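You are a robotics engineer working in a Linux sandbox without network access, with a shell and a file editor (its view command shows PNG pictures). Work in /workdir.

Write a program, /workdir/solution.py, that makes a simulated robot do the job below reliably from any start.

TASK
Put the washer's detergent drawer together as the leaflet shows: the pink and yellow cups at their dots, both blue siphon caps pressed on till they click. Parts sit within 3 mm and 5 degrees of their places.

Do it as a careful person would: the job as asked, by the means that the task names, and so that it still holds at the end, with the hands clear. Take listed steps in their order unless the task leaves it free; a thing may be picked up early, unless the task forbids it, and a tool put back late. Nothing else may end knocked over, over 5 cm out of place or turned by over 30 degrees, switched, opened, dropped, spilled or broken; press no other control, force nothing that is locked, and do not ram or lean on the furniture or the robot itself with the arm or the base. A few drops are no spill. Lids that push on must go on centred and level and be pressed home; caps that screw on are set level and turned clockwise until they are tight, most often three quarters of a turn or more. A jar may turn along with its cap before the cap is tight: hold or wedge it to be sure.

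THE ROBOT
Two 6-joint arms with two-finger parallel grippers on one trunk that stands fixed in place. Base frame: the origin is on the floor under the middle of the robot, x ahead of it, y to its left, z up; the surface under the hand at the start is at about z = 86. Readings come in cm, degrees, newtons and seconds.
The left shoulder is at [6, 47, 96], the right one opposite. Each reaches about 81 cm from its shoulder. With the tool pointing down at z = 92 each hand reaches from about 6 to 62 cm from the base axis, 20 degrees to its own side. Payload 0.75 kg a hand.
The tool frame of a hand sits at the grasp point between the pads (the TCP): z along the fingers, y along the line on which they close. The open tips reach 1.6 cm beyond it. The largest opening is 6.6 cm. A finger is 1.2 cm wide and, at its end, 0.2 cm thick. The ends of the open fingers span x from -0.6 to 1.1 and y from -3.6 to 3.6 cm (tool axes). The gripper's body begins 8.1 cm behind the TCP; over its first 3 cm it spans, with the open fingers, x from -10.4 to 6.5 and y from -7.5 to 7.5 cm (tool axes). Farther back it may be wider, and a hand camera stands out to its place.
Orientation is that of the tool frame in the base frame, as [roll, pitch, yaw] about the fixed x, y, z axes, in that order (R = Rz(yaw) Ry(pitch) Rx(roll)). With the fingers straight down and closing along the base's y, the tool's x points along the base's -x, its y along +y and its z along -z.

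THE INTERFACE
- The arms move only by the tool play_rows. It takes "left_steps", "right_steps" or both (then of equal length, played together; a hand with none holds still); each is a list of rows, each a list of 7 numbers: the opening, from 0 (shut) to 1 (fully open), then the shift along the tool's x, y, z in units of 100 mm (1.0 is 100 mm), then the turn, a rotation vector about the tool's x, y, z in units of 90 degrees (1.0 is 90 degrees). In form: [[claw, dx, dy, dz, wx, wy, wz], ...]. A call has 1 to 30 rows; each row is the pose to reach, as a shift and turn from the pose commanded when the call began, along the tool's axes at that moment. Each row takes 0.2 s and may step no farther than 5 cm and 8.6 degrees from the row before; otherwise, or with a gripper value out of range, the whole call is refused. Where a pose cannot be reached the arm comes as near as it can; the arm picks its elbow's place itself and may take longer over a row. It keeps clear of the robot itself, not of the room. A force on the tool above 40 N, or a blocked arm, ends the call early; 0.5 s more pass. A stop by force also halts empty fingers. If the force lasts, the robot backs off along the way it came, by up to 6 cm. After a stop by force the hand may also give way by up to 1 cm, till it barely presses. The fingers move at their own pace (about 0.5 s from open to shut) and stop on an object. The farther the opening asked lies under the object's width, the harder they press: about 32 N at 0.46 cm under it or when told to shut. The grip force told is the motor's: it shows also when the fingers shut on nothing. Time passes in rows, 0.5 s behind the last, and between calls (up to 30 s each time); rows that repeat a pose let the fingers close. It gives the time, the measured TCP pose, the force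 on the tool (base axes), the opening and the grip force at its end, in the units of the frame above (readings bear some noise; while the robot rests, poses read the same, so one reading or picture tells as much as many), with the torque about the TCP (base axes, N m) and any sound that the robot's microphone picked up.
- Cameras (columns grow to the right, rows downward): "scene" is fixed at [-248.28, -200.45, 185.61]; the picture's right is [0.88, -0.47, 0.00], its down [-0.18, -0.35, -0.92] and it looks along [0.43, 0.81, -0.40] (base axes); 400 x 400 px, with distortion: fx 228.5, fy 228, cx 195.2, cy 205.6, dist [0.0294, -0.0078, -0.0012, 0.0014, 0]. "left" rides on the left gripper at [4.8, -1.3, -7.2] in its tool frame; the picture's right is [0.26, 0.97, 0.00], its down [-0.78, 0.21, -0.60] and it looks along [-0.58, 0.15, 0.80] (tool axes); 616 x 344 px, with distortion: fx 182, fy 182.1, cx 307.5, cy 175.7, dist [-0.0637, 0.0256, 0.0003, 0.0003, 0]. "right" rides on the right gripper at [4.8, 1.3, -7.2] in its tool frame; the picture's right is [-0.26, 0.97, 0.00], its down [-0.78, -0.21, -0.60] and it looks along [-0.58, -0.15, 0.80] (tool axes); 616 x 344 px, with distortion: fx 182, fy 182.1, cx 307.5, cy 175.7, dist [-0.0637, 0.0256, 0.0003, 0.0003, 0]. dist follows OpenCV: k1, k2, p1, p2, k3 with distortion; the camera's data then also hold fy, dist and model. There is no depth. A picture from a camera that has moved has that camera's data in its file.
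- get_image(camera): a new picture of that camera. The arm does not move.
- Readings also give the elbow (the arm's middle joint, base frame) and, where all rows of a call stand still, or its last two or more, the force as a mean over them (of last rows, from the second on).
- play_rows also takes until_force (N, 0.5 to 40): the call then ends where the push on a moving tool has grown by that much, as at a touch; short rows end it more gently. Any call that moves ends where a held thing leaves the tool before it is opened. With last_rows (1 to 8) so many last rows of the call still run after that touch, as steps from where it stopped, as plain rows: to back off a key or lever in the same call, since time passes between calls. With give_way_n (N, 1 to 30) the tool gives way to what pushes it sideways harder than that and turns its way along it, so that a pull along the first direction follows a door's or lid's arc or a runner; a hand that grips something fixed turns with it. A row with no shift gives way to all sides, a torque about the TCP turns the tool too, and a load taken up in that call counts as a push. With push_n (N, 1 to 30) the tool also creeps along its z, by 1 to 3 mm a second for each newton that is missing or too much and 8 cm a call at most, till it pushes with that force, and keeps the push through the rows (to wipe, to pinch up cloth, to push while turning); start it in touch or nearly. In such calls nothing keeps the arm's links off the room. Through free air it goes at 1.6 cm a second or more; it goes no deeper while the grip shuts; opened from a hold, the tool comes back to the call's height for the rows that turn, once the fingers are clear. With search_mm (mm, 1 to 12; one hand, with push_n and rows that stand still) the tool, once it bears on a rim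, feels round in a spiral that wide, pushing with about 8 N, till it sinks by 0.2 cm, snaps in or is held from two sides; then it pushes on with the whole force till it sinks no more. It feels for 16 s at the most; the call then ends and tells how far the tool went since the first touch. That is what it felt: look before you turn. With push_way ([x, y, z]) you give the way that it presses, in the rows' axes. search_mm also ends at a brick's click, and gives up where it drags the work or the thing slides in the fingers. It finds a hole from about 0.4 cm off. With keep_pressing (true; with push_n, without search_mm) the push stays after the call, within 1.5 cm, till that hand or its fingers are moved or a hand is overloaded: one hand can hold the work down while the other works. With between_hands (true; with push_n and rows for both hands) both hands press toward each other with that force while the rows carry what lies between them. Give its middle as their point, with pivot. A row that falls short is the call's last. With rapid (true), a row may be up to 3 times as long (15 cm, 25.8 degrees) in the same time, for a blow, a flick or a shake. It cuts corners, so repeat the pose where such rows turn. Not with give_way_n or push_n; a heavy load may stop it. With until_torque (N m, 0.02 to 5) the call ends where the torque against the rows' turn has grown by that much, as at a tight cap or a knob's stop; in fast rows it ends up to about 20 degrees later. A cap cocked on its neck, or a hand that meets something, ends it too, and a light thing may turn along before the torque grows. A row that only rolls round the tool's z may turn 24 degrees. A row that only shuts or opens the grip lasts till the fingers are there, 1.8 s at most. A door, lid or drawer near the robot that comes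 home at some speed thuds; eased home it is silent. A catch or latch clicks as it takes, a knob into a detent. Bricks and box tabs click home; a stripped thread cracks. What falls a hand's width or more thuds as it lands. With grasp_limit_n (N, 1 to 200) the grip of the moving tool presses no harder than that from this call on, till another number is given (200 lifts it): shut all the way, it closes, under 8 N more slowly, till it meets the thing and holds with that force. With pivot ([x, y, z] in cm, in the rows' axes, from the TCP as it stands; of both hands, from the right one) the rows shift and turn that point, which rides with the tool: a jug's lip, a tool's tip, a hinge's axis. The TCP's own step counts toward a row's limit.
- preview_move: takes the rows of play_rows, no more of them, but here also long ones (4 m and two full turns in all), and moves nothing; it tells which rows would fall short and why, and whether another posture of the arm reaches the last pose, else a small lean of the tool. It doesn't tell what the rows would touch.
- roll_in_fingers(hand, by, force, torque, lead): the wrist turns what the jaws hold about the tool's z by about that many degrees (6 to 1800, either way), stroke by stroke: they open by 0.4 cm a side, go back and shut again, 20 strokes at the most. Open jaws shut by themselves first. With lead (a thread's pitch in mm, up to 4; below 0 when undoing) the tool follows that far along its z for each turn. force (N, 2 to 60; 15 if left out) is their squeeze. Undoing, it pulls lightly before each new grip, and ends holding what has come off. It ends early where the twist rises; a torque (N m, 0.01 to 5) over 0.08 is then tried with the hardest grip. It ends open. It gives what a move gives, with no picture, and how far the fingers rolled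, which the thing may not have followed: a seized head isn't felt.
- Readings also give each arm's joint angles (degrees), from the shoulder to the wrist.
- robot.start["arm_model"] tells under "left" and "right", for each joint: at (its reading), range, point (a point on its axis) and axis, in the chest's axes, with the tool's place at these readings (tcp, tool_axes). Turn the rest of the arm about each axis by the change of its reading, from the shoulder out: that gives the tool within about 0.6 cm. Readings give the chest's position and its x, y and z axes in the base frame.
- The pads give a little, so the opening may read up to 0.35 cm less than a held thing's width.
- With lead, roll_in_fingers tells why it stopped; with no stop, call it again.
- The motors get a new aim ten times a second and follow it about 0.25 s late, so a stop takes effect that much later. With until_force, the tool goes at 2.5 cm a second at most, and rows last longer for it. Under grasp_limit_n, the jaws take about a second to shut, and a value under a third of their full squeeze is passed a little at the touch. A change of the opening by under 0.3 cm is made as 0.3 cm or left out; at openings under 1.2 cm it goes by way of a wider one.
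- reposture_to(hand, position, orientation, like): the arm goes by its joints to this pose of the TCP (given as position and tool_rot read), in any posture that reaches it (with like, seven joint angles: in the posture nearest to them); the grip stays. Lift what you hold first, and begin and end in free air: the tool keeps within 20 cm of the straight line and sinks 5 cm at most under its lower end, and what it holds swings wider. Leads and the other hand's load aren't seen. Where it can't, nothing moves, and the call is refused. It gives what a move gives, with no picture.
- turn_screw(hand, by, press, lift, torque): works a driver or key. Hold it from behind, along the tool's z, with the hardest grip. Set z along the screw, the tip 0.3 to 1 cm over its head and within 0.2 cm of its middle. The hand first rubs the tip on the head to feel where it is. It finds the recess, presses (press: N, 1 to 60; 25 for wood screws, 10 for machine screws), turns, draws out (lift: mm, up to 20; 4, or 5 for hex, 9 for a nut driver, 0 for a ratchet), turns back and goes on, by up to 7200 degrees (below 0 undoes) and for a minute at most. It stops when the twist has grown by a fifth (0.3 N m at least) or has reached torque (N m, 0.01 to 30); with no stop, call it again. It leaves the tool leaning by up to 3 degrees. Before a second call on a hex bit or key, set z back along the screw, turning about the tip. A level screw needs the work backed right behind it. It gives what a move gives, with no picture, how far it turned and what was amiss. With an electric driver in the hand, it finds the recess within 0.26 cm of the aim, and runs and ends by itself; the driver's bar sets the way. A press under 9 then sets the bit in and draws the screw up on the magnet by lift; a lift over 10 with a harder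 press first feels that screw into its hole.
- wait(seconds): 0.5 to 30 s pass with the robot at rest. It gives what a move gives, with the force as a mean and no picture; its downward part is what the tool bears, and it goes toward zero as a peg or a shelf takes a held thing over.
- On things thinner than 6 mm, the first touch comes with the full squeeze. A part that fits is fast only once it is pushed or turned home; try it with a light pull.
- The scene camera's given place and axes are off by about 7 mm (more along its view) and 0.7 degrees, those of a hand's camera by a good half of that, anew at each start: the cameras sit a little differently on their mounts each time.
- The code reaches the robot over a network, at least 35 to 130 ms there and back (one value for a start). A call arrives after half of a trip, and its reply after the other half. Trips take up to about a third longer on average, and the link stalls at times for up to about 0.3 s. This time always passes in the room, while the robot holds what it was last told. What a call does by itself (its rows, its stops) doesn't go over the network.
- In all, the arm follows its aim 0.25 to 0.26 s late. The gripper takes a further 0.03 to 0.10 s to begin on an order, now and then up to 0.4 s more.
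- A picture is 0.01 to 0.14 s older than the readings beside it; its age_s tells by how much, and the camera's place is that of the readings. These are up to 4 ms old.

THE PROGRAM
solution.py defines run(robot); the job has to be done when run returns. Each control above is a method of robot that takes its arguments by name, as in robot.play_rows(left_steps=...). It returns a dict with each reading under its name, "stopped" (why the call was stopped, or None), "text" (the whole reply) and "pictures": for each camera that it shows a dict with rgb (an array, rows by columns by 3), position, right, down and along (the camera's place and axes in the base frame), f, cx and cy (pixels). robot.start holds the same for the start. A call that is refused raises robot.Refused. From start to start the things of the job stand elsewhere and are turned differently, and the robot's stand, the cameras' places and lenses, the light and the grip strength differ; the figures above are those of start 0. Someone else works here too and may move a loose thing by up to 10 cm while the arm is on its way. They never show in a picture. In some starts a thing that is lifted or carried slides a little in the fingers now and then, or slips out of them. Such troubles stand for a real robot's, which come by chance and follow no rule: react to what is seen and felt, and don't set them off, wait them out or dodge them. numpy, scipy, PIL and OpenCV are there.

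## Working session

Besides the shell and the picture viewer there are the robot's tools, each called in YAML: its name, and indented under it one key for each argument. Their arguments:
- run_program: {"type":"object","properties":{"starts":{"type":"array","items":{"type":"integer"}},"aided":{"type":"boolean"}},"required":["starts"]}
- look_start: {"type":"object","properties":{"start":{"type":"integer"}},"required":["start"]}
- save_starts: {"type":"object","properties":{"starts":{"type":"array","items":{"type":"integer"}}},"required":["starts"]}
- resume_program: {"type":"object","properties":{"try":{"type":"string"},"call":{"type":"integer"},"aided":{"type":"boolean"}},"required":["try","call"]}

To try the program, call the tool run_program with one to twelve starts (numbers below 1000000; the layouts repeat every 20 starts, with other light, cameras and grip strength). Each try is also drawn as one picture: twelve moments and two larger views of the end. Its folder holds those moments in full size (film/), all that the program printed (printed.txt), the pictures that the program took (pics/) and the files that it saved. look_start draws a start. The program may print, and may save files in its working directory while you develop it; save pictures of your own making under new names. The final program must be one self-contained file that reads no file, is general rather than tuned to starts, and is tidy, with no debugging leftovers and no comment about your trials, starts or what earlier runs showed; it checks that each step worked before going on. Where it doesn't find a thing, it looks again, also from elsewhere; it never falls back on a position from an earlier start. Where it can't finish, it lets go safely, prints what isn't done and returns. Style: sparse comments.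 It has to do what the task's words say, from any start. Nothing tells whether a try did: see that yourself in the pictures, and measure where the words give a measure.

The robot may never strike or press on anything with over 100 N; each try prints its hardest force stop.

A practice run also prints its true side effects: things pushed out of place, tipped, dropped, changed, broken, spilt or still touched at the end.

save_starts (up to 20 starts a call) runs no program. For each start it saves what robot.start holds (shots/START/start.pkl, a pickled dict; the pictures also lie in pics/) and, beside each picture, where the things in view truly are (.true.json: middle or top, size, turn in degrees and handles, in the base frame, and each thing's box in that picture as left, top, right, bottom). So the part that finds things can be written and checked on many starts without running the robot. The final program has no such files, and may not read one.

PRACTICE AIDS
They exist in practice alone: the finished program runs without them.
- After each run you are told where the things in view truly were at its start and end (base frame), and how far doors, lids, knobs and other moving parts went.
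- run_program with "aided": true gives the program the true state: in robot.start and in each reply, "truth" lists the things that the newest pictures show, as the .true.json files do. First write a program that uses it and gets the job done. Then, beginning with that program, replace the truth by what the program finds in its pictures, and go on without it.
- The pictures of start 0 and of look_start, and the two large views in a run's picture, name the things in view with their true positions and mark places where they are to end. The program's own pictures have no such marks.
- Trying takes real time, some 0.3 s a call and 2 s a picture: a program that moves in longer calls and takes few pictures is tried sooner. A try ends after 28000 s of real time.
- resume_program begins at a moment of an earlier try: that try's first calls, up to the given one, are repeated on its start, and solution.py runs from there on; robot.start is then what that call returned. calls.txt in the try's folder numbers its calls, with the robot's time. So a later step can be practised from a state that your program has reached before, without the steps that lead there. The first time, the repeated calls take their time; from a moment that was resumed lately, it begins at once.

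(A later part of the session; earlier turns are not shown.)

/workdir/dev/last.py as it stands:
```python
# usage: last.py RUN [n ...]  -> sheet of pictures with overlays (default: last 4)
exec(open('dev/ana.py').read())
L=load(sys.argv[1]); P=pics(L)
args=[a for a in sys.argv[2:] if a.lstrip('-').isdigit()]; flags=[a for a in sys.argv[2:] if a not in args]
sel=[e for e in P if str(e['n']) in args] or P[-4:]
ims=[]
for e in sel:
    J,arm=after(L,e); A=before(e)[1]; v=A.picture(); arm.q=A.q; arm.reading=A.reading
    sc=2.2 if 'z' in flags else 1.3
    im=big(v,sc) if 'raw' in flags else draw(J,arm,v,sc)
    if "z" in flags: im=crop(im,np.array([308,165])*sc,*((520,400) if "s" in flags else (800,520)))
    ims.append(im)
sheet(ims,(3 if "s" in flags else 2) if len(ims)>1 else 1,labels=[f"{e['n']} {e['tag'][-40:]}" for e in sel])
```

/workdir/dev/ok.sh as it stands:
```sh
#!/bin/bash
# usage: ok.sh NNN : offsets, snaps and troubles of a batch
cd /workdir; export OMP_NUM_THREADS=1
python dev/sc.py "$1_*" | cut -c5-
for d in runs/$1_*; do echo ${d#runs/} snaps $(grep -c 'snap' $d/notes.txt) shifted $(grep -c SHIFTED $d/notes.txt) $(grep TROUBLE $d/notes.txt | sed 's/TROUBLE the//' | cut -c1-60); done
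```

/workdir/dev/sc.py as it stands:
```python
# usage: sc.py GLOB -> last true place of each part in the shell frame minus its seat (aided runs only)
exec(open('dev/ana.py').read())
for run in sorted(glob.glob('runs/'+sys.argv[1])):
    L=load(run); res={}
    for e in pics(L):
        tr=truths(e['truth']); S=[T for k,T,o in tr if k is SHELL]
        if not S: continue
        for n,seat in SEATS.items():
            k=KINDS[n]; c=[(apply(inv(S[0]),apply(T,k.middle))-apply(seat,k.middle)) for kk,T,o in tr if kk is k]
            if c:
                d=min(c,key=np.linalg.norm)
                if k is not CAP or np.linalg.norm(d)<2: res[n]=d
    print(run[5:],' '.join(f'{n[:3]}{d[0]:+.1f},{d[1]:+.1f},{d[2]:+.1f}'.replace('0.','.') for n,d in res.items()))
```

run_program:
  starts: [79,84,85,95,77,78,80,81,82,83]
  aided: true

```text
start 79: the program ran to its end; ended at 637 s after 350 calls; force stops 0; side effects: none; picture: runs/029_start79/film.png
truly, at the start (base frame, cm): detergent drawer shell middle [54.0, 16.7, 88.6], turned -83.0 degrees; softener cup middle [41.3, 30.2, 87.7], turned -102.0 degrees; bleach cup middle [38.7, 20.8, 87.7], turned -73.0 degrees; liquid gate middle [38.5, -5.1, 89.4], turned -88.0 degrees; strainer plate middle [38.6, -9.7, 89.4], turned -88.0 degrees; cup cover middle [61.5, -6.1, 87.2], turned -178.0 degrees; front panel middle [47.1, -4.1, 89.5], turned -2.0 degrees; siphon cap middle [38.0, 6.4, 86.9], turned 131.0 degrees; siphon cap middle [37.8, 12.0, 86.9], turned -125.0 degrees; drying block middle [38.5, -7.4, 86.8], turned -88.0 degrees; bath thermometer middle [65.0, 35.6, 86.8], turned -90.0 degrees; detergent drawer leaflet middle [47.2, -37.1, 99.3], turned -90.0 degrees; denture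 middle [68.8, 17.2, 86.7], turned -75.0 degrees; top middle right bench drawer middle [54.0, 13.4, 71.1], slid to 0.0 (shut 0.0, open 36.8); battery tester middle [67.0, 4.0, 87.9], turned -90.0 degrees; brush head middle [78.8, 25.0, 107.5], turned to -0.0 degrees (shut 0.0, open 360.0)
truly, at the end (base frame, cm): detergent drawer shell middle [46.5, 21.5, 88.6], turned -27.0 degrees; softener cup middle [42.3, 26.8, 88.1], turned -27.0 degrees; bleach cup middle [48.4, 23.6, 88.1], turned -27.0 degrees; liquid gate middle [43.7, 19.5, 89.4], turned -27.0 degrees; strainer plate middle [56.1, 19.8, 89.3], turned -27.0 degrees; cup cover middle [45.4, 25.2, 91.7], turned 153.0 degrees; front panel middle [35.9, 26.8, 89.5], turned -27.0 degrees; siphon cap middle [42.3, 26.8, 89.0], turned -170.0 degrees; siphon cap middle [48.4, 23.6, 89.0], turned 122.0 degrees; detergent drawer leaflet middle [47.2, -37.1, 99.3], turned -90.0 degrees
truly, parts that move: top middle right bench drawer slides from 0 (shut) to 368 (open) mm: 0 at the start, 0 to 0 on the way, 0 at the end; brush head turns from 0 (shut) to 360 (open) degrees: -0 at the start, -0 to -0 on the way, -0 at the end; thermometer button slides from 0 (shut) to 4 (open) mm: -0 at the start, -0 to -0 on the way, -0 at the end; toothbrush button slides from 0 (shut) to 4 (open) mm: -0 at the start, -0 to -0 on the way, -0 at the end; top right bench drawer slides from 0 (shut) to 368 (open) mm: 0 at the start, 0 to 0 on the way, 0 at the end
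All parts are fitted.

start 84: the program ran to its end; ended at 754 s after 424 calls; force stops 0; side effects: none; picture: runs/029_start84/film.png
truly, at the start (base frame, cm): detergent drawer shell middle [53.8, 10.1, 88.6], turned -97.0 degrees; softener cup middle [38.2, 27.3, 87.7], turned -115.0 degrees; bleach cup middle [40.6, 15.7, 87.7], turned -108.0 degrees; liquid gate middle [45.0, -10.2, 89.4], turned -94.0 degrees; strainer plate middle [44.7, -14.8, 89.4], turned -94.0 degrees; cup cover middle [58.9, -13.4, 87.2], turned -175.0 degrees; front panel middle [43.7, -4.9, 89.5], turned -88.0 degrees; siphon cap middle [40.0, 8.6, 86.9], turned -72.0 degrees; siphon cap middle [39.9, 0.5, 87.8], turned -109.0 degrees; drying block middle [44.9, -12.5, 86.8], turned -94.0 degrees; detergent drawer leaflet middle [48.9, -41.7, 99.3], turned -91.0 degrees; bath thermometer middle [65.0, 30.6, 86.8], turned -90.0 degrees; denture middle [68.8, 12.2, 86.7], turned -75.0 degrees; top middle right bench drawer middle [54.0, 8.4, 71.1], slid to 0.0 (shut 0.0, open 36.8); battery tester middle [67.0, -1.0, 87.9], turned -90.0 degrees
truly, at the end (base frame, cm): detergent drawer shell middle [44.8, 6.7, 88.6], turned 13.0 degrees; bleach cup middle [45.0, 9.6, 88.1], turned 13.0 degrees; strainer plate middle [53.2, 11.6, 89.3], turned 13.0 degrees; cup cover middle [41.6, 8.8, 91.7], turned 13.0 degrees; front panel middle [33.4, 4.0, 89.5], turned 13.0 degrees; siphon cap middle [45.0, 9.6, 89.0], turned 29.0 degrees; detergent drawer leaflet middle [48.9, -41.7, 99.3], turned -91.0 degrees; drying block middle [44.8, -12.9, 86.8], turned -93.0 degrees
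truly, parts that move: top middle right bench drawer slides from 0 (shut) to 368 (open) mm: 0 at the start, 0 to 0 on the way, 0 at the end; top middle left bench drawer slides from 0 (shut) to 368 (open) mm: 0 at the start, 0 to 0 on the way, 0 at the end; brush head turns from 0 (shut) to 360 (open) degrees: -0 at the start, -0 to -0 on the way, -0 at the end; thermometer button slides from 0 (shut) to 4 (open) mm: -0 at the start, -0 to -0 on the way, -0 at the end; toothbrush button slides from 0 (shut) to 4 (open) mm: -0 at the start, -0 to -0 on the way, -0 at the end; top right bench drawer slides from 0 (shut) to 368 (open) mm: 0 at the start, 0 to 0 on the way, 0 at the end
All parts are fitted.

start 85: the program ran to its end; ended at 682 s after 427 calls; force stops 0; side effects: none; picture: runs/029_start85/film.png
truly, at the start (base frame, cm): detergent drawer shell middle [41.0, 13.0, 88.6], turned -89.0 degrees; softener cup middle [29.0, 24.1, 87.7], turned -95.0 degrees; bleach cup middle [29.4, 14.1, 87.7], turned -88.0 degrees; liquid gate middle [31.1, -6.1, 89.4], turned -110.0 degrees; strainer plate middle [29.5, -10.4, 89.4], turned -110.0 degrees; cup cover middle [51.0, -12.5, 87.2], turned 0.0 degrees; front panel middle [39.7, -12.0, 89.5], turned 4.0 degrees; siphon cap middle [31.5, 8.3, 87.8], turned -75.0 degrees; siphon cap middle [25.1, 6.4, 86.9], turned -107.0 degrees; drying block middle [30.3, -8.2, 86.8], turned -110.0 degrees; battery tester middle [57.0, -1.0, 87.9], turned -90.0 degrees; bath thermometer middle [55.0, 30.6, 86.8], turned -90.0 degrees; denture middle [58.8, 12.2, 86.7], turned -75.0 degrees; detergent drawer leaflet middle [38.4, -43.7, 99.3], turned -90.0 degrees; top middle right bench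 drawer middle [44.0, 8.4, 71.1], slid to 0.0 (shut 0.0, open 36.8); brush head middle [68.8, 20.0, 107.5], turned to -0.0 degrees (shut 0.0, open 360.0)
truly, at the end (base frame, cm): detergent drawer shell middle [29.5, 5.0, 88.6], turned -93.0 degrees; softener cup middle [32.8, 11.0, 88.1], turned -93.0 degrees; bleach cup middle [32.4, 4.0, 88.1], turned -93.0 degrees; liquid gate middle [26.6, 6.7, 89.4], turned -93.0 degrees; strainer plate middle [31.8, -4.4, 89.3], turned -93.0 degrees; cup cover middle [32.5, 7.4, 91.7], turned 86.0 degrees; front panel middle [30.2, 16.7, 89.5], turned -93.0 degrees; siphon cap middle [32.8, 11.0, 89.0], turned -85.0 degrees; siphon cap middle [32.4, 4.0, 89.0], turned 45.0 degrees; detergent drawer leaflet middle [38.4, -43.7, 99.3], turned -90.0 degrees; water jug middle [58.6, 45.2, 94.0], turned -150.0 degrees; drying block middle [30.4, -10.6, 86.8], turned -95.0 degrees; bath thermometer middle [55.0, 30.6, 86.8], turned -90.0 degrees; wet hairbrush middle [56.0, -30.1, 87.6], turned -84.0 degrees
truly, parts that move: top middle right bench drawer slides from 0 (shut) to 368 (open) mm: 0 at the start, 0 to 0 on the way, 0 at the end; brush head turns from 0 (shut) to 360 (open) degrees: -0 at the start, -0 to -0 on the way, -0 at the end; thermometer button slides from 0 (shut) to 4 (open) mm: -0 at the start, -0 to -0 on the way, -0 at the end; toothbrush button slides from 0 (shut) to 4 (open) mm: -0 at the start, -0 to -0 on the way, -0 at the end
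All parts are fitted.

start 95: the program ran to its end; ended at 604 s after 371 calls; force stops 0; side effects: none; picture: runs/029_start95/film.png
truly, at the start (base frame, cm): detergent drawer shell middle [41.7, 14.0, 88.6], turned -86.0 degrees; softener cup middle [34.8, 31.1, 87.7], turned -52.0 degrees; bleach cup middle [29.8, 20.1, 87.7], turned -152.0 degrees; liquid gate middle [33.1, -11.1, 89.4], turned -102.0 degrees; strainer plate middle [32.2, -15.6, 89.4], turned -102.0 degrees; cup cover middle [52.0, -12.1, 87.2], turned -176.0 degrees; front panel middle [39.7, -9.3, 89.5], turned 178.0 degrees; siphon cap middle [29.0, 14.0, 87.8], turned -85.0 degrees; siphon cap middle [27.5, -0.1, 86.9], turned 113.0 degrees; drying block middle [32.7, -13.3, 86.8], turned -102.0 degrees; detergent drawer leaflet middle [36.0, -41.3, 99.3], turned -89.0 degrees; denture middle [58.8, 12.2, 86.7], turned -75.0 degrees; bath thermometer middle [55.0, 30.6, 86.8], turned -90.0 degrees; battery tester middle [57.0, -1.0, 87.9], turned -90.0 degrees; top middle right bench drawer middle [44.0, 8.4, 71.1], slid to 0.0 (shut 0.0, open 36.8); brush head middle [68.8, 20.0, 107.5], turned to -0.0 degrees (shut 0.0, open 360.0)
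truly, at the end (base frame, cm): detergent drawer shell middle [30.1, 5.2, 88.6], turned -96.0 degrees; softener cup middle [33.7, 11.0, 88.1], turned -96.0 degrees; bleach cup middle [32.8, 4.1, 88.1], turned -96.0 degrees; liquid gate middle [27.3, 7.0, 89.4], turned 84.0 degrees; strainer plate middle [31.9, -4.4, 89.4], turned -96.0 degrees; cup cover middle [33.2, 7.5, 91.7], turned -96.0 degrees; front panel middle [31.3, 17.0, 89.5], turned -96.0 degrees; siphon cap middle [33.7, 11.0, 89.0], turned 100.0 degrees; siphon cap middle [32.8, 4.1, 89.0], turned -139.0 degrees; detergent drawer leaflet middle [36.0, -41.3, 99.3], turned -89.0 degrees; drying block middle [32.6, -13.5, 86.8], turned -102.0 degrees; water jug middle [58.6, 45.2, 94.0], turned -150.0 degrees; thermometer button middle [55.0, 26.2, 87.9], slid to -0.0 (shut 0.0, open 0.4); bath thermometer middle [55.0, 30.6, 86.8], turned -90.0 degrees
truly, parts that move: top middle right bench drawer slides from 0 (shut) to 368 (open) mm: 0 at the start, 0 to 0 on the way, 0 at the end; brush head turns from 0 (shut) to 360 (open) degrees: -0 at the start, -0 to -0 on the way, -0 at the end; top middle left bench drawer slides from 0 (shut) to 368 (open) mm: 0 at the start, 0 to 0 on the way, 0 at the end; thermometer button slides from 0 (shut) to 4 (open) mm: -0 at the start, -0 to -0 on the way, -0 at the end; toothbrush button slides from 0 (shut) to 4 (open) mm: -0 at the start, -0 to -0 on the way, -0 at the end; top right bench drawer slides from 0 (shut) to 368 (open) mm: 0 at the start, 0 to 0 on the way, 0 at the end
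All parts are fitted.

start 77: the program ran to its end; ended at 653 s after 435 calls; force stops 0; side effects: none; picture: runs/029_start77/film.png
truly, at the start (base frame, cm): detergent drawer shell middle [44.8, 10.9, 88.6], turned -92.0 degrees; softener cup middle [37.8, 29.6, 87.7], turned 121.0 degrees; bleach cup middle [31.7, 14.1, 87.7], turned -71.0 degrees; liquid gate middle [29.9, -12.8, 89.4], turned -88.0 degrees; strainer plate middle [30.1, -17.4, 89.4], turned -88.0 degrees; cup cover middle [45.7, -12.5, 87.2], turned -90.0 degrees; front panel middle [38.5, -13.2, 89.5], turned 0.0 degrees; siphon cap middle [25.7, 5.1, 86.9], turned -179.0 degrees; siphon cap middle [31.1, -3.8, 86.9], turned 127.0 degrees; drying block middle [30.0, -15.1, 86.8], turned -88.0 degrees; battery tester middle [57.0, -1.0, 87.9], turned -90.0 degrees; detergent drawer leaflet middle [37.9, -43.4, 99.3], turned -86.0 degrees; denture middle [58.8, 12.2, 86.7], turned -75.0 degrees; bath thermometer middle [55.0, 30.6, 86.8], turned -90.0 degrees; top middle right bench drawer middle [44.0, 8.4, 71.1], slid to 0.0 (shut 0.0, open 36.8); wet hairbrush middle [56.0, -30.1, 87.6], turned -84.0 degrees
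truly, at the end (base frame, cm): detergent drawer shell middle [31.3, 10.4, 88.6], turned 83.0 degrees; softener cup middle [27.8, 4.5, 88.1], turned -96.0 degrees; bleach cup middle [28.6, 11.5, 88.1], turned 84.0 degrees; liquid gate middle [34.5, 12.1, 86.9], turned -97.0 degrees; strainer plate middle [29.5, 19.9, 89.3], turned -97.0 degrees; cup cover middle [28.1, 8.0, 91.7], turned -96.0 degrees; front panel middle [29.9, -1.4, 89.5], turned 83.0 degrees; siphon cap middle [28.6, 11.5, 89.0], turned 173.0 degrees; siphon cap middle [27.8, 4.5, 89.0], turned 58.0 degrees; detergent drawer leaflet middle [37.9, -43.4, 99.3], turned -86.0 degrees; drying block middle [30.0, -15.3, 86.8], turned -88.0 degrees; water jug middle [58.6, 45.2, 94.0], turned -150.0 degrees; thermometer button middle [55.0, 26.2, 87.9], slid to -0.0 (shut 0.0, open 0.4); bath thermometer middle [55.0, 30.6, 86.8], turned -90.0 degrees
truly, parts that move: top middle right bench drawer slides from 0 (shut) to 368 (open) mm: 0 at the start, 0 to 0 on the way, 0 at the end; thermometer button slides from 0 (shut) to 4 (open) mm: -0 at the start, -0 to -0 on the way, -0 at the end; brush head turns from 0 (shut) to 360 (open) degrees: -0 at the start, -0 to -0 on the way, -0 at the end; toothbrush button slides from 0 (shut) to 4 (open) mm: -0 at the start, -0 to -0 on the way, -0 at the end; top middle left bench drawer slides from 0 (shut) to 368 (open) mm: 0 at the start, 0 to 0 on the way, 0 at the end; top right bench drawer slides from 0 (shut) to 368 (open) mm: 0 at the start, 0 to 0 on the way, 0 at the end
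All parts are fitted.

start 78: the program ran to its end; ended at 548 s after 343 calls; force stops 0; side effects: none; picture: runs/029_start78/film.png
truly, at the start (base frame, cm): detergent drawer shell middle [48.8, 16.1, 88.6], turned -83.0 degrees; softener cup middle [37.7, 35.8, 87.7], turned -16.0 degrees; bleach cup middle [36.2, 19.6, 87.7], turned 89.0 degrees; liquid gate middle [35.4, -2.4, 89.4], turned -79.0 degrees; strainer plate middle [36.3, -6.9, 89.4], turned -79.0 degrees; cup cover middle [50.7, -7.5, 87.2], turned -90.0 degrees; front panel middle [43.4, -6.9, 89.5], turned -7.0 degrees; siphon cap middle [37.4, 9.6, 87.8], turned -73.0 degrees; siphon cap middle [34.4, 5.6, 86.9], turned 173.0 degrees; drying block middle [35.9, -4.7, 86.8], turned -79.0 degrees; bath thermometer middle [60.0, 35.6, 86.8], turned -90.0 degrees; denture middle [63.8, 17.2, 86.7], turned -75.0 degrees; detergent drawer leaflet middle [40.3, -38.6, 99.3], turned -92.0 degrees; brush head middle [73.8, 25.0, 107.5], turned to -0.0 degrees (shut 0.0, open 360.0); battery tester middle [62.0, 4.0, 87.9], turned -90.0 degrees; top middle right bench drawer middle [49.0, 13.4, 71.1], slid to 0.0 (shut 0.0, open 36.8)
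truly, at the end (base frame, cm): detergent drawer shell middle [48.5, 16.1, 88.6], turned -85.0 degrees; softener cup middle [50.8, 22.6, 88.1], turned 95.0 degrees; bleach cup middle [51.4, 15.5, 88.1], turned 95.0 degrees; liquid gate middle [45.4, 17.4, 89.4], turned -85.0 degrees; strainer plate middle [52.1, 7.2, 89.3], turned -85.0 degrees; cup cover middle [51.1, 19.0, 91.7], turned 95.0 degrees; front panel middle [47.5, 27.9, 89.5], turned -85.0 degrees; siphon cap middle [50.8, 22.6, 89.0], turned 9.0 degrees; siphon cap middle [51.4, 15.5, 89.0], turned -150.0 degrees; detergent drawer leaflet middle [40.3, -38.6, 99.3], turned -92.0 degrees; thermometer button middle [60.0, 31.2, 87.9], slid to -0.0 (shut 0.0, open 0.4)
truly, parts that move: brush head turns from 0 (shut) to 360 (open) degrees: -0 at the start, -0 to -0 on the way, -0 at the end; top middle right bench drawer slides from 0 (shut) to 368 (open) mm: 0 at the start, 0 to 0 on the way, 0 at the end; toothbrush button slides from 0 (shut) to 4 (open) mm: -0 at the start, -0 to -0 on the way, -0 at the end; thermometer button slides from 0 (shut) to 4 (open) mm: -0 at the start, -0 to -0 on the way, -0 at the end; top middle left bench drawer slides from 0 (shut) to 368 (open) mm: 0 at the start, 0 to 0 on the way, 0 at the end; top right bench drawer slides from 0 (shut) to 368 (open) mm: 0 at the start, 0 to 0 on the way, 0 at the end; next dose button slides from 0 (shut) to 4 (open) mm: -0 at the start, -0 to -0 on the way, -0 at the end
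All parts are fitted.

start 80: the program ran to its end; ended at 1406 s after 558 calls; force stops 0; side effects: none; picture: runs/029_start80/film.png
truly, at the start (base frame, cm): detergent drawer shell middle [48.5, 22.5, 88.6], turned 88.0 degrees; softener cup middle [34.9, 24.5, 87.7], turned 176.0 degrees; bleach cup middle [33.2, 16.6, 87.7], turned -88.0 degrees; liquid gate middle [36.2, -11.6, 89.4], turned -114.0 degrees; strainer plate middle [34.4, -15.8, 89.4], turned -114.0 degrees; cup cover middle [52.3, -8.6, 87.2], turned -95.0 degrees; front panel middle [44.2, -10.3, 89.5], turned 2.0 degrees; siphon cap middle [32.1, 9.7, 86.9], turned -28.0 degrees; siphon cap middle [36.7, -0.5, 86.9], turned -27.0 degrees; drying block middle [35.3, -13.7, 86.8], turned -114.0 degrees; thermometer button middle [60.0, 26.2, 87.9], slid to -0.0 (shut 0.0, open 0.4); bath thermometer middle [60.0, 30.6, 86.8], turned -90.0 degrees; denture middle [63.8, 12.2, 86.7], turned -75.0 degrees; detergent drawer leaflet middle [43.4, -43.7, 99.3], turned -90.0 degrees; water jug middle [63.6, 45.2, 94.0], turned -150.0 degrees; brush head middle [73.8, 20.0, 107.5], turned to -0.0 degrees (shut 0.0, open 360.0)
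truly, at the end (base frame, cm): detergent drawer shell middle [31.1, 6.0, 88.6], turned 91.0 degrees; softener cup middle [28.3, -0.2, 88.1], turned 91.0 degrees; bleach cup middle [28.2, 6.8, 88.1], turned -89.0 degrees; liquid gate middle [34.1, 0.9, 86.9], turned -89.0 degrees; strainer plate middle [34.3, -15.8, 89.4], turned -114.0 degrees; cup cover middle [28.2, 3.2, 91.7], turned -89.0 degrees; front panel middle [44.2, -10.3, 89.5], turned 2.0 degrees; siphon cap middle [28.3, -0.2, 89.0], turned 51.0 degrees; siphon cap middle [28.2, 6.8, 89.0], turned 149.0 degrees; detergent drawer leaflet middle [43.4, -43.7, 99.3], turned -90.0 degrees; drying block middle [35.3, -13.7, 86.8], turned -114.0 degrees
truly, parts that move: thermometer button slides from 0 (shut) to 4 (open) mm: -0 at the start, -0 to -0 on the way, -0 at the end; brush head turns from 0 (shut) to 360 (open) degrees: -0 at the start, -0 to -0 on the way, -0 at the end; top middle right bench drawer slides from 0 (shut) to 368 (open) mm: 0 at the start, 0 to 0 on the way, 0 at the end; top middle left bench drawer slides from 0 (shut) to 368 (open) mm: 0 at the start, 0 to 0 on the way, 0 at the end; toothbrush button slides from 0 (shut) to 4 (open) mm: -0 at the start, -0 to -0 on the way, -0 at the end; humidifier dial turns from 0 (shut) to 90 (open) degrees: 0 at the start, 0 to 0 on the way, 0 at the end; next dose button slides from 0 (shut) to 4 (open) mm: -0 at the start, -0 to -0 on the way, -0 at the end
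Not done: gate, strainer, panel. Last trouble: no way to handle the gate.

start 81: the program ran to its end; ended at 575 s after 334 calls; force stops 0; side effects: none; picture: runs/029_start81/film.png
truly, at the start (base frame, cm): detergent drawer shell middle [42.5, 22.5, 88.6], turned -95.0 degrees; softener cup middle [40.3, 40.2, 87.7], turned -72.0 degrees; bleach cup middle [28.8, 28.1, 87.7], turned -85.0 degrees; liquid gate middle [32.0, 2.3, 89.4], turned -91.0 degrees; strainer plate middle [31.9, -2.3, 89.4], turned -91.0 degrees; cup cover middle [45.2, 0.8, 87.2], turned -95.0 degrees; front panel middle [38.3, -3.4, 89.5], turned 0.0 degrees; siphon cap middle [26.4, 14.9, 86.9], turned -122.0 degrees; siphon cap middle [24.1, 7.1, 86.9], turned -16.0 degrees; drying block middle [32.0, 0.0, 86.8], turned -91.0 degrees; detergent drawer leaflet middle [39.1, -34.0, 99.3], turned -91.0 degrees; bath thermometer middle [55.0, 40.6, 86.8], turned -90.0 degrees; battery tester middle [57.0, 9.0, 87.9], turned -90.0 degrees; brush head middle [68.8, 30.0, 107.5], turned to -0.0 degrees (shut 0.0, open 360.0); denture middle [58.8, 22.2, 86.7], turned -75.0 degrees; wet hairbrush middle [56.0, -20.1, 87.6], turned -84.0 degrees
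truly, at the end (base frame, cm): detergent drawer shell middle [43.3, 21.8, 88.6], turned -94.0 degrees; softener cup middle [46.6, 27.7, 88.1], turned -94.0 degrees; bleach cup middle [46.0, 20.8, 88.1], turned -94.0 degrees; liquid gate middle [40.4, 23.6, 89.4], turned -94.0 degrees; strainer plate middle [45.5, 12.4, 89.3], turned -95.0 degrees; cup cover middle [46.4, 24.2, 91.7], turned 86.0 degrees; front panel middle [44.1, 33.6, 89.5], turned -94.0 degrees; siphon cap middle [46.0, 20.8, 89.0], turned -85.0 degrees; siphon cap middle [46.6, 27.7, 89.0], turned -109.0 degrees; detergent drawer leaflet middle [39.1, -34.0, 99.3], turned -91.0 degrees; water jug middle [58.6, 55.2, 94.0], turned -150.0 degrees
truly, parts that move: brush head turns from 0 (shut) to 360 (open) degrees: -0 at the start, -0 to -0 on the way, -0 at the end; thermometer button slides from 0 (shut) to 4 (open) mm: -0 at the start, -0 to -0 on the way, -0 at the end; top middle right bench drawer slides from 0 (shut) to 368 (open) mm: 0 at the start, 0 to 0 on the way, 0 at the end; toothbrush button slides from 0 (shut) to 4 (open) mm: -0 at the start, -0 to -0 on the way, -0 at the end; humidifier dial turns from 0 (shut) to 90 (open) degrees: 0 at the start, 0 to 0 on the way, 0 at the end; top right bench drawer slides from 0 (shut) to 368 (open) mm: 0 at the start, 0 to 0 on the way, 0 at the end; next dose button slides from 0 (shut) to 4 (open) mm: -0 at the start, -0 to -0 on the way, -0 at the end
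All parts are fitted.

start 82: the program ran to its end; ended at 648 s after 355 calls; force stops 0; side effects: none; picture: runs/029_start82/film.png
truly, at the start (base frame, cm): detergent drawer shell middle [52.3, 13.3, 88.6], turned -91.0 degrees; softener cup middle [39.0, 27.0, 87.7], turned 128.0 degrees; bleach cup middle [39.0, 10.5, 87.7], turned -90.0 degrees; liquid gate middle [39.2, -9.7, 89.4], turned -85.0 degrees; strainer plate middle [39.6, -14.2, 89.4], turned -85.0 degrees; front panel middle [48.4, -11.1, 89.5], turned -8.0 degrees; siphon cap middle [35.5, 1.9, 86.9], turned -120.0 degrees; siphon cap middle [40.7, 1.0, 86.9], turned -128.0 degrees; detergent drawer leaflet middle [48.4, -43.7, 99.3], turned -90.0 degrees; drying block middle [39.4, -12.0, 86.8], turned -85.0 degrees; bath thermometer middle [65.0, 30.6, 86.8], turned -90.0 degrees; denture middle [68.8, 12.2, 86.7], turned -75.0 degrees; top middle right bench drawer middle [54.0, 8.4, 71.1], slid to 0.0 (shut 0.0, open 36.8)
truly, at the end (base frame, cm): detergent drawer shell middle [44.8, 8.2, 88.6], turned 5.0 degrees; softener cup middle [38.4, 10.5, 88.1], turned -175.0 degrees; bleach cup middle [45.4, 11.0, 88.1], turned 5.0 degrees; liquid gate middle [43.5, 5.0, 89.4], turned 5.0 degrees; cup cover middle [42.0, 10.8, 91.7], turned 5.0 degrees; front panel middle [33.1, 7.2, 89.5], turned 5.0 degrees; siphon cap middle [38.4, 10.5, 89.0], turned -51.0 degrees; siphon cap middle [45.4, 11.0, 89.0], turned -48.0 degrees; detergent drawer leaflet middle [48.4, -43.7, 99.3], turned -90.0 degrees; drying block middle [39.3, -12.1, 86.8], turned -85.0 degrees
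truly, parts that move: top middle right bench drawer slides from 0 (shut) to 368 (open) mm: 0 at the start, 0 to 0 on the way, 0 at the end; top middle left bench drawer slides from 0 (shut) to 368 (open) mm: 0 at the start, 0 to 0 on the way, 0 at the end; toothbrush button slides from 0 (shut) to 4 (open) mm: -0 at the start, -0 to -0 on the way, -0 at the end; brush head turns from 0 (shut) to 360 (open) degrees: -0 at the start, -0 to -0 on the way, -0 at the end; thermometer button slides from 0 (shut) to 4 (open) mm: -0 at the start, -0 to -0 on the way, -0 at the end; top right bench drawer slides from 0 (shut) to 368 (open) mm: 0 at the start, 0 to 0 on the way, 0 at the end
All parts are fitted.

start 83: the program ran to its end; ended at 589 s after 346 calls; force stops 0; side effects: none; picture: runs/029_start83/film.png
truly, at the start (base frame, cm): detergent drawer shell middle [43.2, 16.2, 88.6], turned -101.0 degrees; softener cup middle [27.5, 30.0, 87.7], turned 29.0 degrees; bleach cup middle [28.9, 19.0, 87.7], turned 61.0 degrees; liquid gate middle [31.5, -12.1, 89.4], turned -104.0 degrees; strainer plate middle [30.4, -16.6, 89.4], turned -104.0 degrees; cup cover middle [44.4, -12.0, 87.2], turned -91.0 degrees; front panel middle [37.9, -5.1, 89.5], turned 1.0 degrees; siphon cap middle [27.3, 4.0, 86.9], turned -110.0 degrees; siphon cap middle [28.7, -4.8, 86.9], turned 147.0 degrees; drying block middle [30.9, -14.4, 86.8], turned -104.0 degrees; bath thermometer middle [55.0, 30.6, 86.8], turned -90.0 degrees; brush head middle [68.8, 20.0, 107.5], turned to -0.0 degrees (shut 0.0, open 360.0); denture middle [58.8, 12.2, 86.7], turned -75.0 degrees; water jug middle [58.6, 45.2, 94.0], turned -150.0 degrees; battery tester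 middle [57.0, -1.0, 87.9], turned -90.0 degrees; electric toothbrush middle [70.0, 20.0, 97.2], turned -90.0 degrees
truly, at the end (base frame, cm): detergent drawer shell middle [43.2, 16.1, 88.6], turned -101.0 degrees; softener cup middle [47.1, 21.6, 88.1], turned 79.0 degrees; bleach cup middle [45.8, 14.8, 88.1], turned 79.0 degrees; liquid gate middle [40.5, 18.2, 89.4], turned -101.0 degrees; strainer plate middle [44.2, 6.5, 89.4], turned 79.0 degrees; cup cover middle [46.5, 18.1, 91.7], turned 79.0 degrees; front panel middle [45.4, 27.7, 89.5], turned -101.0 degrees; siphon cap middle [45.8, 14.8, 89.0], turned -119.0 degrees; siphon cap middle [47.1, 21.6, 89.0], turned -169.0 degrees; detergent drawer leaflet middle [39.4, -43.3, 99.3], turned -91.0 degrees; drying block middle [31.0, -14.0, 86.8], turned -104.0 degrees; water jug middle [58.6, 45.2, 94.0], turned -150.0 degrees; bath thermometer middle [55.0, 30.6, 86.8], turned -90.0 degrees
truly, parts that move: brush head turns from 0 (shut) to 360 (open) degrees: -0 at the start, -0 to -0 on the way, -0 at the end; thermometer button slides from 0 (shut) to 4 (open) mm: -0 at the start, -0 to -0 on the way, -0 at the end; top middle right bench drawer slides from 0 (shut) to 368 (open) mm: 0 at the start, 0 to 0 on the way, 0 at the end; top middle left bench drawer slides from 0 (shut) to 368 (open) mm: 0 at the start, 0 to 0 on the way, 0 at the end; toothbrush button slides from 0 (shut) to 4 (open) mm: -0 at the start, -0 to -0 on the way, -0 at the end; top right bench drawer slides from 0 (shut) to 368 (open) mm: 0 at the start, 0 to 0 on the way, 0 at the end; next dose button slides from 0 (shut) to 4 (open) mm: -0 at the start, -0 to -0 on the way, -0 at the end
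All parts are fitted.
```

```bash
cd /workdir; dev/ok.sh 029 | cut -c1-260; for s in 77 80; do echo == $s; awk '/MARK next gate/{f=1} f' runs/029_start$s/notes.txt | grep -E "TROUBLE|PLAN|SITS|OPTIONS|REPLY|GO|width|MARK above" | cut -c1-140 | head -30; done
```

```text
start77 pin-.1,-.1,+.1 yel-.1,-.0,+.1 cov-.1,+.0,+.0 gat+3.6,+.0,-.4 str+.1,+.1,+.1 pan-.1,-.0,+.0 cap-.1,-.1,-.2 cap-.1,-.0,-.2
start78 pin-.1,+.0,+.1 yel+.0,-.0,+.1 cov-.0,-.0,+.0 gat-.1,+.0,+.1 str+.0,-.0,+.1 pan-.1,+.0,+.0 cap-.1,+.0,-.2 cap+.0,-.0,-.2
start79 pin+.0,-.0,+.1 yel-.1,-.1,+.1 cov-.0,-.1,+.0 gat-.1,-.1,+.1 str+.2,-.0,+.1 pan-.1,-.1,+.0 cap+.0,-.0,-.2 cap-.1,-.1,-.2
start80 pin-.0,+.1,+.1 yel+.0,+.0,+.1 cov-.1,+.1,+.0 gat-3.7,+.1,-.4 str-31.0,-5.7,+.2 pan-4.7,-12.8,+.0 cap-.0,+.1,-.2 cap+.0,+.0,-.2
start81 pin+.0,+.0,+.1 yel-.0,-.1,+.1 cov+.0,+.1,+.0 gat-.1,-.0,+.1 str+.1,+.0,+.1 pan-.1,-.0,+.0 cap+.0,+.0,-.2 cap-.0,-.1,-.2
start82 pin-.0,-.0,+.1 yel-.0,-.1,+.1 cov+.1,-.0,+.0 gat-.1,-.1,+.1 str+.1,-.1,+.1 pan+.0,+.0,+.0 cap-.0,-.0,-.2 cap-.0,-.1,-.2
start83 pin+.0,-.1,+.1 yel-.1,-.0,+.1 cov+.1,+.0,+.0 gat-.0,-.1,+.1 str+.1,-.0,+.1 pan-.1,-.1,+.0 cap+.0,-.1,-.2 cap-.1,-.0,-.2
start84 pin-.1,-.1,+.1 yel-.0,-.1,+.1 cov+.0,-.1,+.0 gat-.0,-.0,+.1 str+.1,+.0,+.1 pan+.0,-.1,+.0 cap-.1,-.1,-.2 cap-.0,-.1,-.2
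start85 pin-.0,+.1,+.1 yel-.0,+.1,+.1 cov+.1,+.0,+.0 gat-.0,+.0,+.1 str+.1,-.1,+.1 pan+.0,+.1,+.0 cap-.0,+.1,-.2 cap-.0,+.1,-.2
start95 pin+.0,+.1,+.1 yel-.0,-.0,+.1 cov+.0,-.0,+.0 gat+.0,+.0,+.1 str+.2,-.1,+.1 pan-.1,-.0,+.0 cap+.0,+.1,-.2 cap-.0,-.0,-.2
029_start77 snaps 2 shifted 0 [131] cap 2 is not where it was [304] gate does not go in
029_start78 snaps 2 shifted 0
029_start79 snaps 2 shifted 0 [195] cover slipped out [207] grip on the cover missed [216] grip on the cover missed
029_start80 snaps 2 shifted 0 [30] pink slipped out [67] yellow is not where it was [170] cap 2 slipped out [261] cover slipped out [341] gate is not where it was [357] grip on the gate missed [370] grip on the gate missed [374] gate is not where it was [391] 
029_start81 snaps 2 shifted 0
029_start82 snaps 2 shifted 0
029_start83 snaps 2 shifted 0
029_start84 snaps 2 shifted 0
029_start85 snaps 2 shifted 0 [202] cover cannot be put there [305] grip on the panel missed [386] panel does not go in
029_start95 snaps 2 shifted 0 [79] cap 1 is not where it was
== 77
[232] PLAN gate gate 2.74 left 30 2.80 None
[245] width 2.72 2.80 16.70
[251] MARK above gate
[253] GO gate [ 5.7 -1.   1. ] miss [-0.09  0.05 -0.25] [-0.16 -0.44  0.12] F -0.70
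[255] GO gate [ 4.87 -1.    1.  ] miss [0.21 0.12 0.12] [ 0.17 -0.25  0.16] F -1.40
[257] GO gate [ 4.87 -1.    1.  ] miss [ 0.2  -0.02 -0.  ] [-0.05 -0.35 -0.12] F 0.00
[259] GO gate [ 4.87 -1.    1.  ] miss [ 0.12 -0.01 -0.12] [ 0.03 -0.17 -0.13] F 0.80
[261] GO gate [3.97 0.9  0.  ] miss [0.16 0.24 0.25] [ 0.46 -0.46 -0.36] F 3.00
[263] GO gate [2 0 0] miss [0.24 0.07 2.18] [  0.31 -16.74  -0.27] F 14.90
[267] GO gate [ 5.7 -1.   1. ] miss [ 0.    0.17 -0.2 ] [ 0.35 -0.63 -0.38] F 0.20
[269] GO gate [ 5.7 -1.   1. ] miss [ 0.06  0.09 -0.11] [ 0.11 -0.27 -0.43] F -1.00
[271] GO gate [ 4.87 -1.    1.  ] miss [ 0.07 -0.03 -0.23] [-0.09 -0.11 -0.17] F -0.90
[273] GO gate [3.97 0.9  0.  ] miss [-0.02 -0.12  0.12] [-0.08  0.73  0.21] F 0.80
[275] GO gate [2 0 0] miss [-0.07  0.09  1.99] [ -0.08 -11.27  -0.33] F 14.50
[279] GO gate [ 5.7 -1.   1. ] miss [ 0.26 -0.21  0.06] [ 0.02 -0.45  0.12] F -0.40
[281] GO gate [ 5.7 -1.   1. ] miss [0.17 0.23 0.07] [ 0.34 -0.05 -0.42] F 0.10
[283] GO gate [ 5.7 -1.   1. ] miss [ 0.08 -0.2  -0.25] [-0.49 -0.11  0.37] F -0.70
[285] GO gate [ 5.7 -1.   1. ] miss [0.1  0.03 0.11] [ 0.2  -0.15 -0.02] F -1.50
[287] GO gate [ 4.87 -1.    1.  ] miss [-0.02 -0.04 -0.18] [ 0.1  -0.42 -0.08] F -0.10
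[289] GO gate [3.97 0.9  0.  ] miss [ 0.06  0.1  -0.04] [ 0.69 -0.15 -0.04] F -0.10
[291] GO gate [2 0 0] miss [ 0.56 -0.1  -0.01] [-0.01 -0.11 -0.05] F 0.10
[295] GO gate [ 5.7 -1.   1. ] miss [ 0.01 -0.01 -0.04] [ 0.07 -0.22 -0.03] F -0.10
[297] GO gate [ 4.87 -1.    1.  ] miss [-0.12 -0.1  -0.06] [-0.22 -0.07  0.1 ] F 0.40
[299] GO gate [3.97 0.9  0.  ] miss [ 0.03 -0.12  0.15] [ 0.   -0.2   0.93] F 0.70
[300] REPLY stopped in row 5 (left hand): the force on the tool changed by as much as was asked; the commanded pose now lies on the row's li
[301] GO gate [2 0 0] miss [-0.48  0.06  2.  ] [ 0.2   0.06 -0.03] F 0.10
[304] TROUBLE the gate does not go in
[304] PLAN gate gate 5.98 left 30 2.80 None
[307] MARK above gate
[309] GO gate [ 5.7 -1.   1. ] miss [ 0.22 -0.07  0.05] [ 0.05  0.21 -0.17] F -0.40
== 80
[293] PLAN gate gate 1.32 right 20 2.80 None
[300] width 2.69 2.80 15.80
[305] MARK above gate
[307] GO gate [ 5.7 -1.   1. ] miss [ 0.07 -0.13 -0.56] [-0.36  0.12  0.08] F -1.00
[309] GO gate [ 5.7 -1.   1. ] miss [0.42 0.09 0.28] [-0.15 -0.01 -0.22] F -0.50
[311] GO gate [ 5.7 -1.   1. ] miss [-0.23  0.25 -0.19] [-0.11  0.02 -0.  ] F -0.30
[313] GO gate [ 5.7 -1.   1. ] miss [ 0.04  0.05 -0.03] [ 0.11 -0.27 -0.26] F -1.50
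[315] GO gate [ 4.87 -1.    1.  ] miss [-0.14 -0.07 -0.6 ] [0.03 0.68 0.23] F 0.80
[317] GO gate [3.97 0.9  0.  ] miss [-0.33 -0.02 -0.09] [ 0.25  0.65 -0.01] F 1.30
[319] GO gate [2 0 0] miss [-0.3  -0.07 -0.03] [ 0.06  0.23 -0.7 ] F 0.60
[321] GO gate [0 0 0] miss [-0.65 -0.17 -0.1 ] [ 0.18  0.2  -0.34] F 7.20
[325] SITS gate 0.01 [ 0.  0. -0.  0.  0.  0.] 0.03
[329] SITS gate 0.02 [ 0.  0. -0.  0.  0.  0.] 0.00
[333] SITS gate 0.01 [ 0.  0. -0.  0.  0.  0.] 0.00
[337] SITS gate 0.47 [-0.98  0.44  0.51 -3.67 20.12 -0.23] 0.10
[337] PLAN gate gate 6.67 left 10 1.40 None
[341] TROUBLE the gate is not where it was
[346] PLAN gate gate 0.62 left -5 1.40 None
[357] width 0.00 1.40 24.20
[357] TROUBLE the grip on the gate missed
[359] PLAN gate gate 0.32 left 10 2.80 None
[370] width 0.27 2.80 18.90
[370] TROUBLE the grip on the gate missed
[372] PLAN gate gate 1.24 left 25 1.40 None
[374] TROUBLE the gate is not where it was
[377] OPTIONS gate [ 0.06 -4.24] [0 0] [0 0] [ 0.69 31.42]
[379] SITS gate 0.78 [ 0.69 -1.82  0.04  0.97 86.66  0.93] 0.00
[383] SITS gate 0.83 [ 0.72 -0.02  0.05  0.51 83.95  0.63] 0.01
[387] SITS gate 0.51 [ 0.75  0.03  0.21 -0.17 81.94 -0.78] 0.01
[391] SITS gate 0.64 [ 0.77  0.02  0.28  0.79 84.49  0.78] 0.03
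```

```bash
cd /workdir && awk '/^\[309\]/{f=1} f' runs/029_start77/notes.txt | grep -E "TROUBLE|PLAN|SITS|OPTIONS|REPLY|GO|width|MARK above" | cut -c1-140 | head -24; export OMP_NUM_THREADS=1; python dev/last.py 029_start80 313 315 317 319 321 325 z s
```

```text
[309] GO gate [ 5.7 -1.   1. ] miss [ 0.22 -0.07  0.05] [ 0.05  0.21 -0.17] F -0.40
[311] GO gate [ 5.7 -1.   1. ] miss [ 0.18  0.03 -0.17] [-0.28 -0.57 -0.24] F 0.00
[313] GO gate [ 5.7 -1.   1. ] miss [ 0.05 -0.04 -0.04] [-0.35 -0.14 -0.04] F 0.30
[315] GO gate [ 4.87 -1.    1.  ] miss [-0.08 -0.05 -0.02] [ 0.28 -0.07  0.68] F 1.20
[317] GO gate [3.97 0.9  0.  ] miss [ 0.32  0.17 -0.16] [ 0.13  0.06 -0.62] F -0.80
[319] GO gate [2 0 0] miss [ 0.45 -0.18 -0.25] [ 0.06 -0.44  0.  ] F 0.30
[323] GO gate [ 5.7 -1.   1. ] miss [ 0.17 -0.06 -0.13] [ 0.34 -0.46 -0.13] F -0.60
[325] GO gate [ 5.7 -1.   1. ] miss [ 0.04 -0.02 -0.02] [-0.28  0.01  0.4 ] F 0.60
[327] GO gate [ 4.87 -1.    1.  ] miss [-0.06 -0.24 -0.01] [0.02 0.14 0.18] F 1.30
[329] GO gate [3.97 0.9  0.  ] miss [-0.18 -0.25  0.26] [0.09 0.14 0.18] F 2.00
[330] REPLY stopped in row 6 (left hand): the force on the tool changed by as much as was asked; the commanded pose now lies on the row's li
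[331] GO gate [2 0 0] miss [-0.25 -0.04  2.21] [ 0.34  0.62 -0.3 ] F 2.40
[336] GO gate [ 5.7 -1.   1. ] miss [0.25 0.05 0.07] [ 0.48 -0.22  0.22] F -0.70
[338] GO gate [ 5.7 -1.   1. ] miss [0.08 0.02 0.05] [ 0.08 -0.07 -0.17] F 0.90
[340] GO gate [ 4.87 -1.    1.  ] miss [-0.01 -0.03 -0.1 ] [ 0.18 -0.15  0.76] F 0.50
[342] GO gate [3.97 0.9  0.  ] miss [-0.25  0.17  0.26] [ 0.18  0.61 -0.41] F 4.30
[344] GO gate [2 0 0] miss [-0.34  0.    2.17] [ 0.18 -4.07  0.1 ] F 19.40
[348] GO gate [ 5.7 -1.   1. ] miss [-0.13 -0.03 -0.18] [-0.07 -0.64 -0.03] F -0.50
[350] GO gate [ 5.7 -1.   1. ] miss [ 0.11  0.12 -0.04] [ 0.29 -0.04 -0.09] F 0.20
[352] GO gate [ 4.87 -1.    1.  ] miss [ 0.07 -0.12 -0.06] [-0.04  0.1  -0.74] F 0.70
[354] GO gate [3.97 0.9  0.  ] miss [ 0.39 -0.3  -0.01] [-0.3   0.16  0.39] F -0.60
[356] GO gate [2 0 0] miss [-0.   -0.07  0.2 ] [ 0.18 -0.16 -0.28] F 1.30
[358] GO gate [0 0 0] miss [-0.08  0.1   0.44] [0.54 0.58 0.54] F 4.00
[362] SITS gate 0.70 [-0.12 -0.25 -0.15 -0.8   1.42  0.02] 0.65
```

View /workdir/dev/v.png

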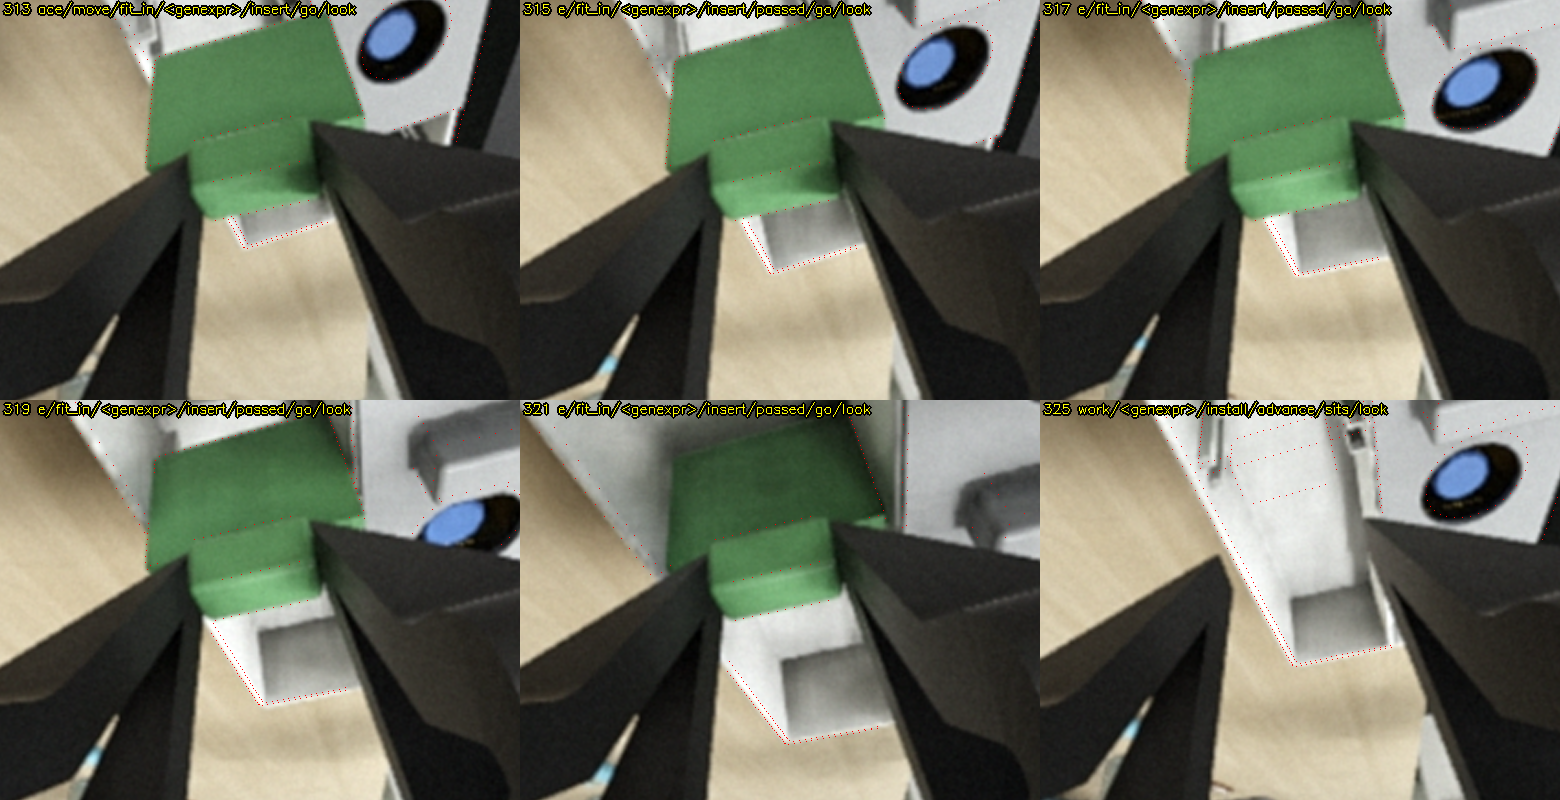

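```bash
cd /workdir && cat dev/ana.py | head -50; cat dev/c5.py | head -30
```

```text
exec(open('dev/lay.py').read())
exec(compile(open('dev/harness.py').read(),'harness','exec'))
CLS=globals().get('Job',Crew)
class Fake:
    class Refused(Exception): pass
    def get_image(s,camera): return {'pictures':{camera:s.pic}}
def load(run):
    run=run if os.path.isdir(run) else glob.glob(f'runs/{run}')[0]
    return pickle.load(open(run+'/log.pkl','rb'))
def pics(L): return [e for e in L if e['k']=='pic']
def decode(e):
    p=dict(e['pic']); p['rgb']=cv2.imdecode(np.frombuffer(p['rgb'],np.uint8),1); return p
def before(e):
    "world just before picture e; arm.picture() gives it"
    r=Fake(); r.pic=decode(e); J=restore(e['pre'],r,CLS); return J,J.arms[e['side']=='right']
def after(L,e):
    "world as the program had it after picture e, put back to the arm's pose of e"
    k=[i for i,x in enumerate(L) if x is e][0]
    nxt=next(x.get('post') or x.get('pre') or x.get('state') for x in L[k:] if (x is not e and x['k'] in('pic','mark')) or x.get('post'))
    r=Fake(); r.pic=decode(e); J=restore(nxt,r,CLS); return J,J.arms[e['side']=='right']
def truths(t):
    t=t['things'] if isinstance(t,dict) else t
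    return [(KIND[o['name']][1],true_pose(o),o) for o in t or [] if o['name'] in KIND]
def errs(J,tr):
    out=''
    for n,t in J.things.items():
        n=n[:3]+n[-1]*(t.kind is CAP)
        if t.base is None: out+=f' {n} -'; continue
        c=[T for k,T,*_ in tr if k is t.kind]
        if t.kind is CAP: e=min([np.linalg.norm(t.middle()-apply(T,CAP.middle)) for T in c] or [-1])
        else: e=min([apart(t.kind,t.pose(),T) for T in c] or [-1])
        out+=f' {n} {t.score:.2f}/{e:.1f}'
    return out
def draw(J,arm,v,sc=1.3,r=0,only=None):
    im=big(v,sc)
    for t in J.known():
        if only is None or t.name in only: dots(im,Sighting(v,t.kind.shape,inv(arm.camera())@t.pose(),J.screens(arm,t,near=True)).uv,sc,(0,0,255),r)
    return im
def alltruth(L):
    d={}
    for e in pics(L):
        for k,T,o in truths(e['truth']): d[(o['name'],tuple(o['centre']))]=(k,T,o)
    return list(d.values())
# usage: c5.py RUN lo hi [step]: errors (believed - true) in shell axes of the held thing and the shell
exec(open('dev/ana.py').read())
L=load(sys.argv[1]); lo,hi=map(int,sys.argv[2:4]); k=0
for e in pics(L):
    if lo<=e['n']<=hi and 'post' in e:
        J=restore(e['post'],Fake(),CLS); arm=J.arms[e['side']=='right']; t=J.held(arm); tr=truths(e['truth'])
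        S=[T for k_,T,o in tr if k_ is SHELL]
        if not t or not S or not J.shell.found(): continue
        c=[o for k_,T,o in tr if k_ is t.kind]
        if not c: continue
        o=min(c,key=lambda o:np.linalg.norm(o['centre']-t.middle())); R=J.shell.pose()[:3,:3]; k+=1
        if k%int((sys.argv+[1])[4]): continue
        print(e['n'],t.name,((t.middle()-o['centre'])@R).round(2),'shell',log6(inv(S[0])@J.shell.pose())[[0,1,2,5]].round(2),'rel',(apply(inv(J.shell.pose()),t.middle())-apply(inv(S[0]),o['centre'])).round(2),{k[:3]:v and round(float(v),2) for k,v in e['scores'].items()})
```

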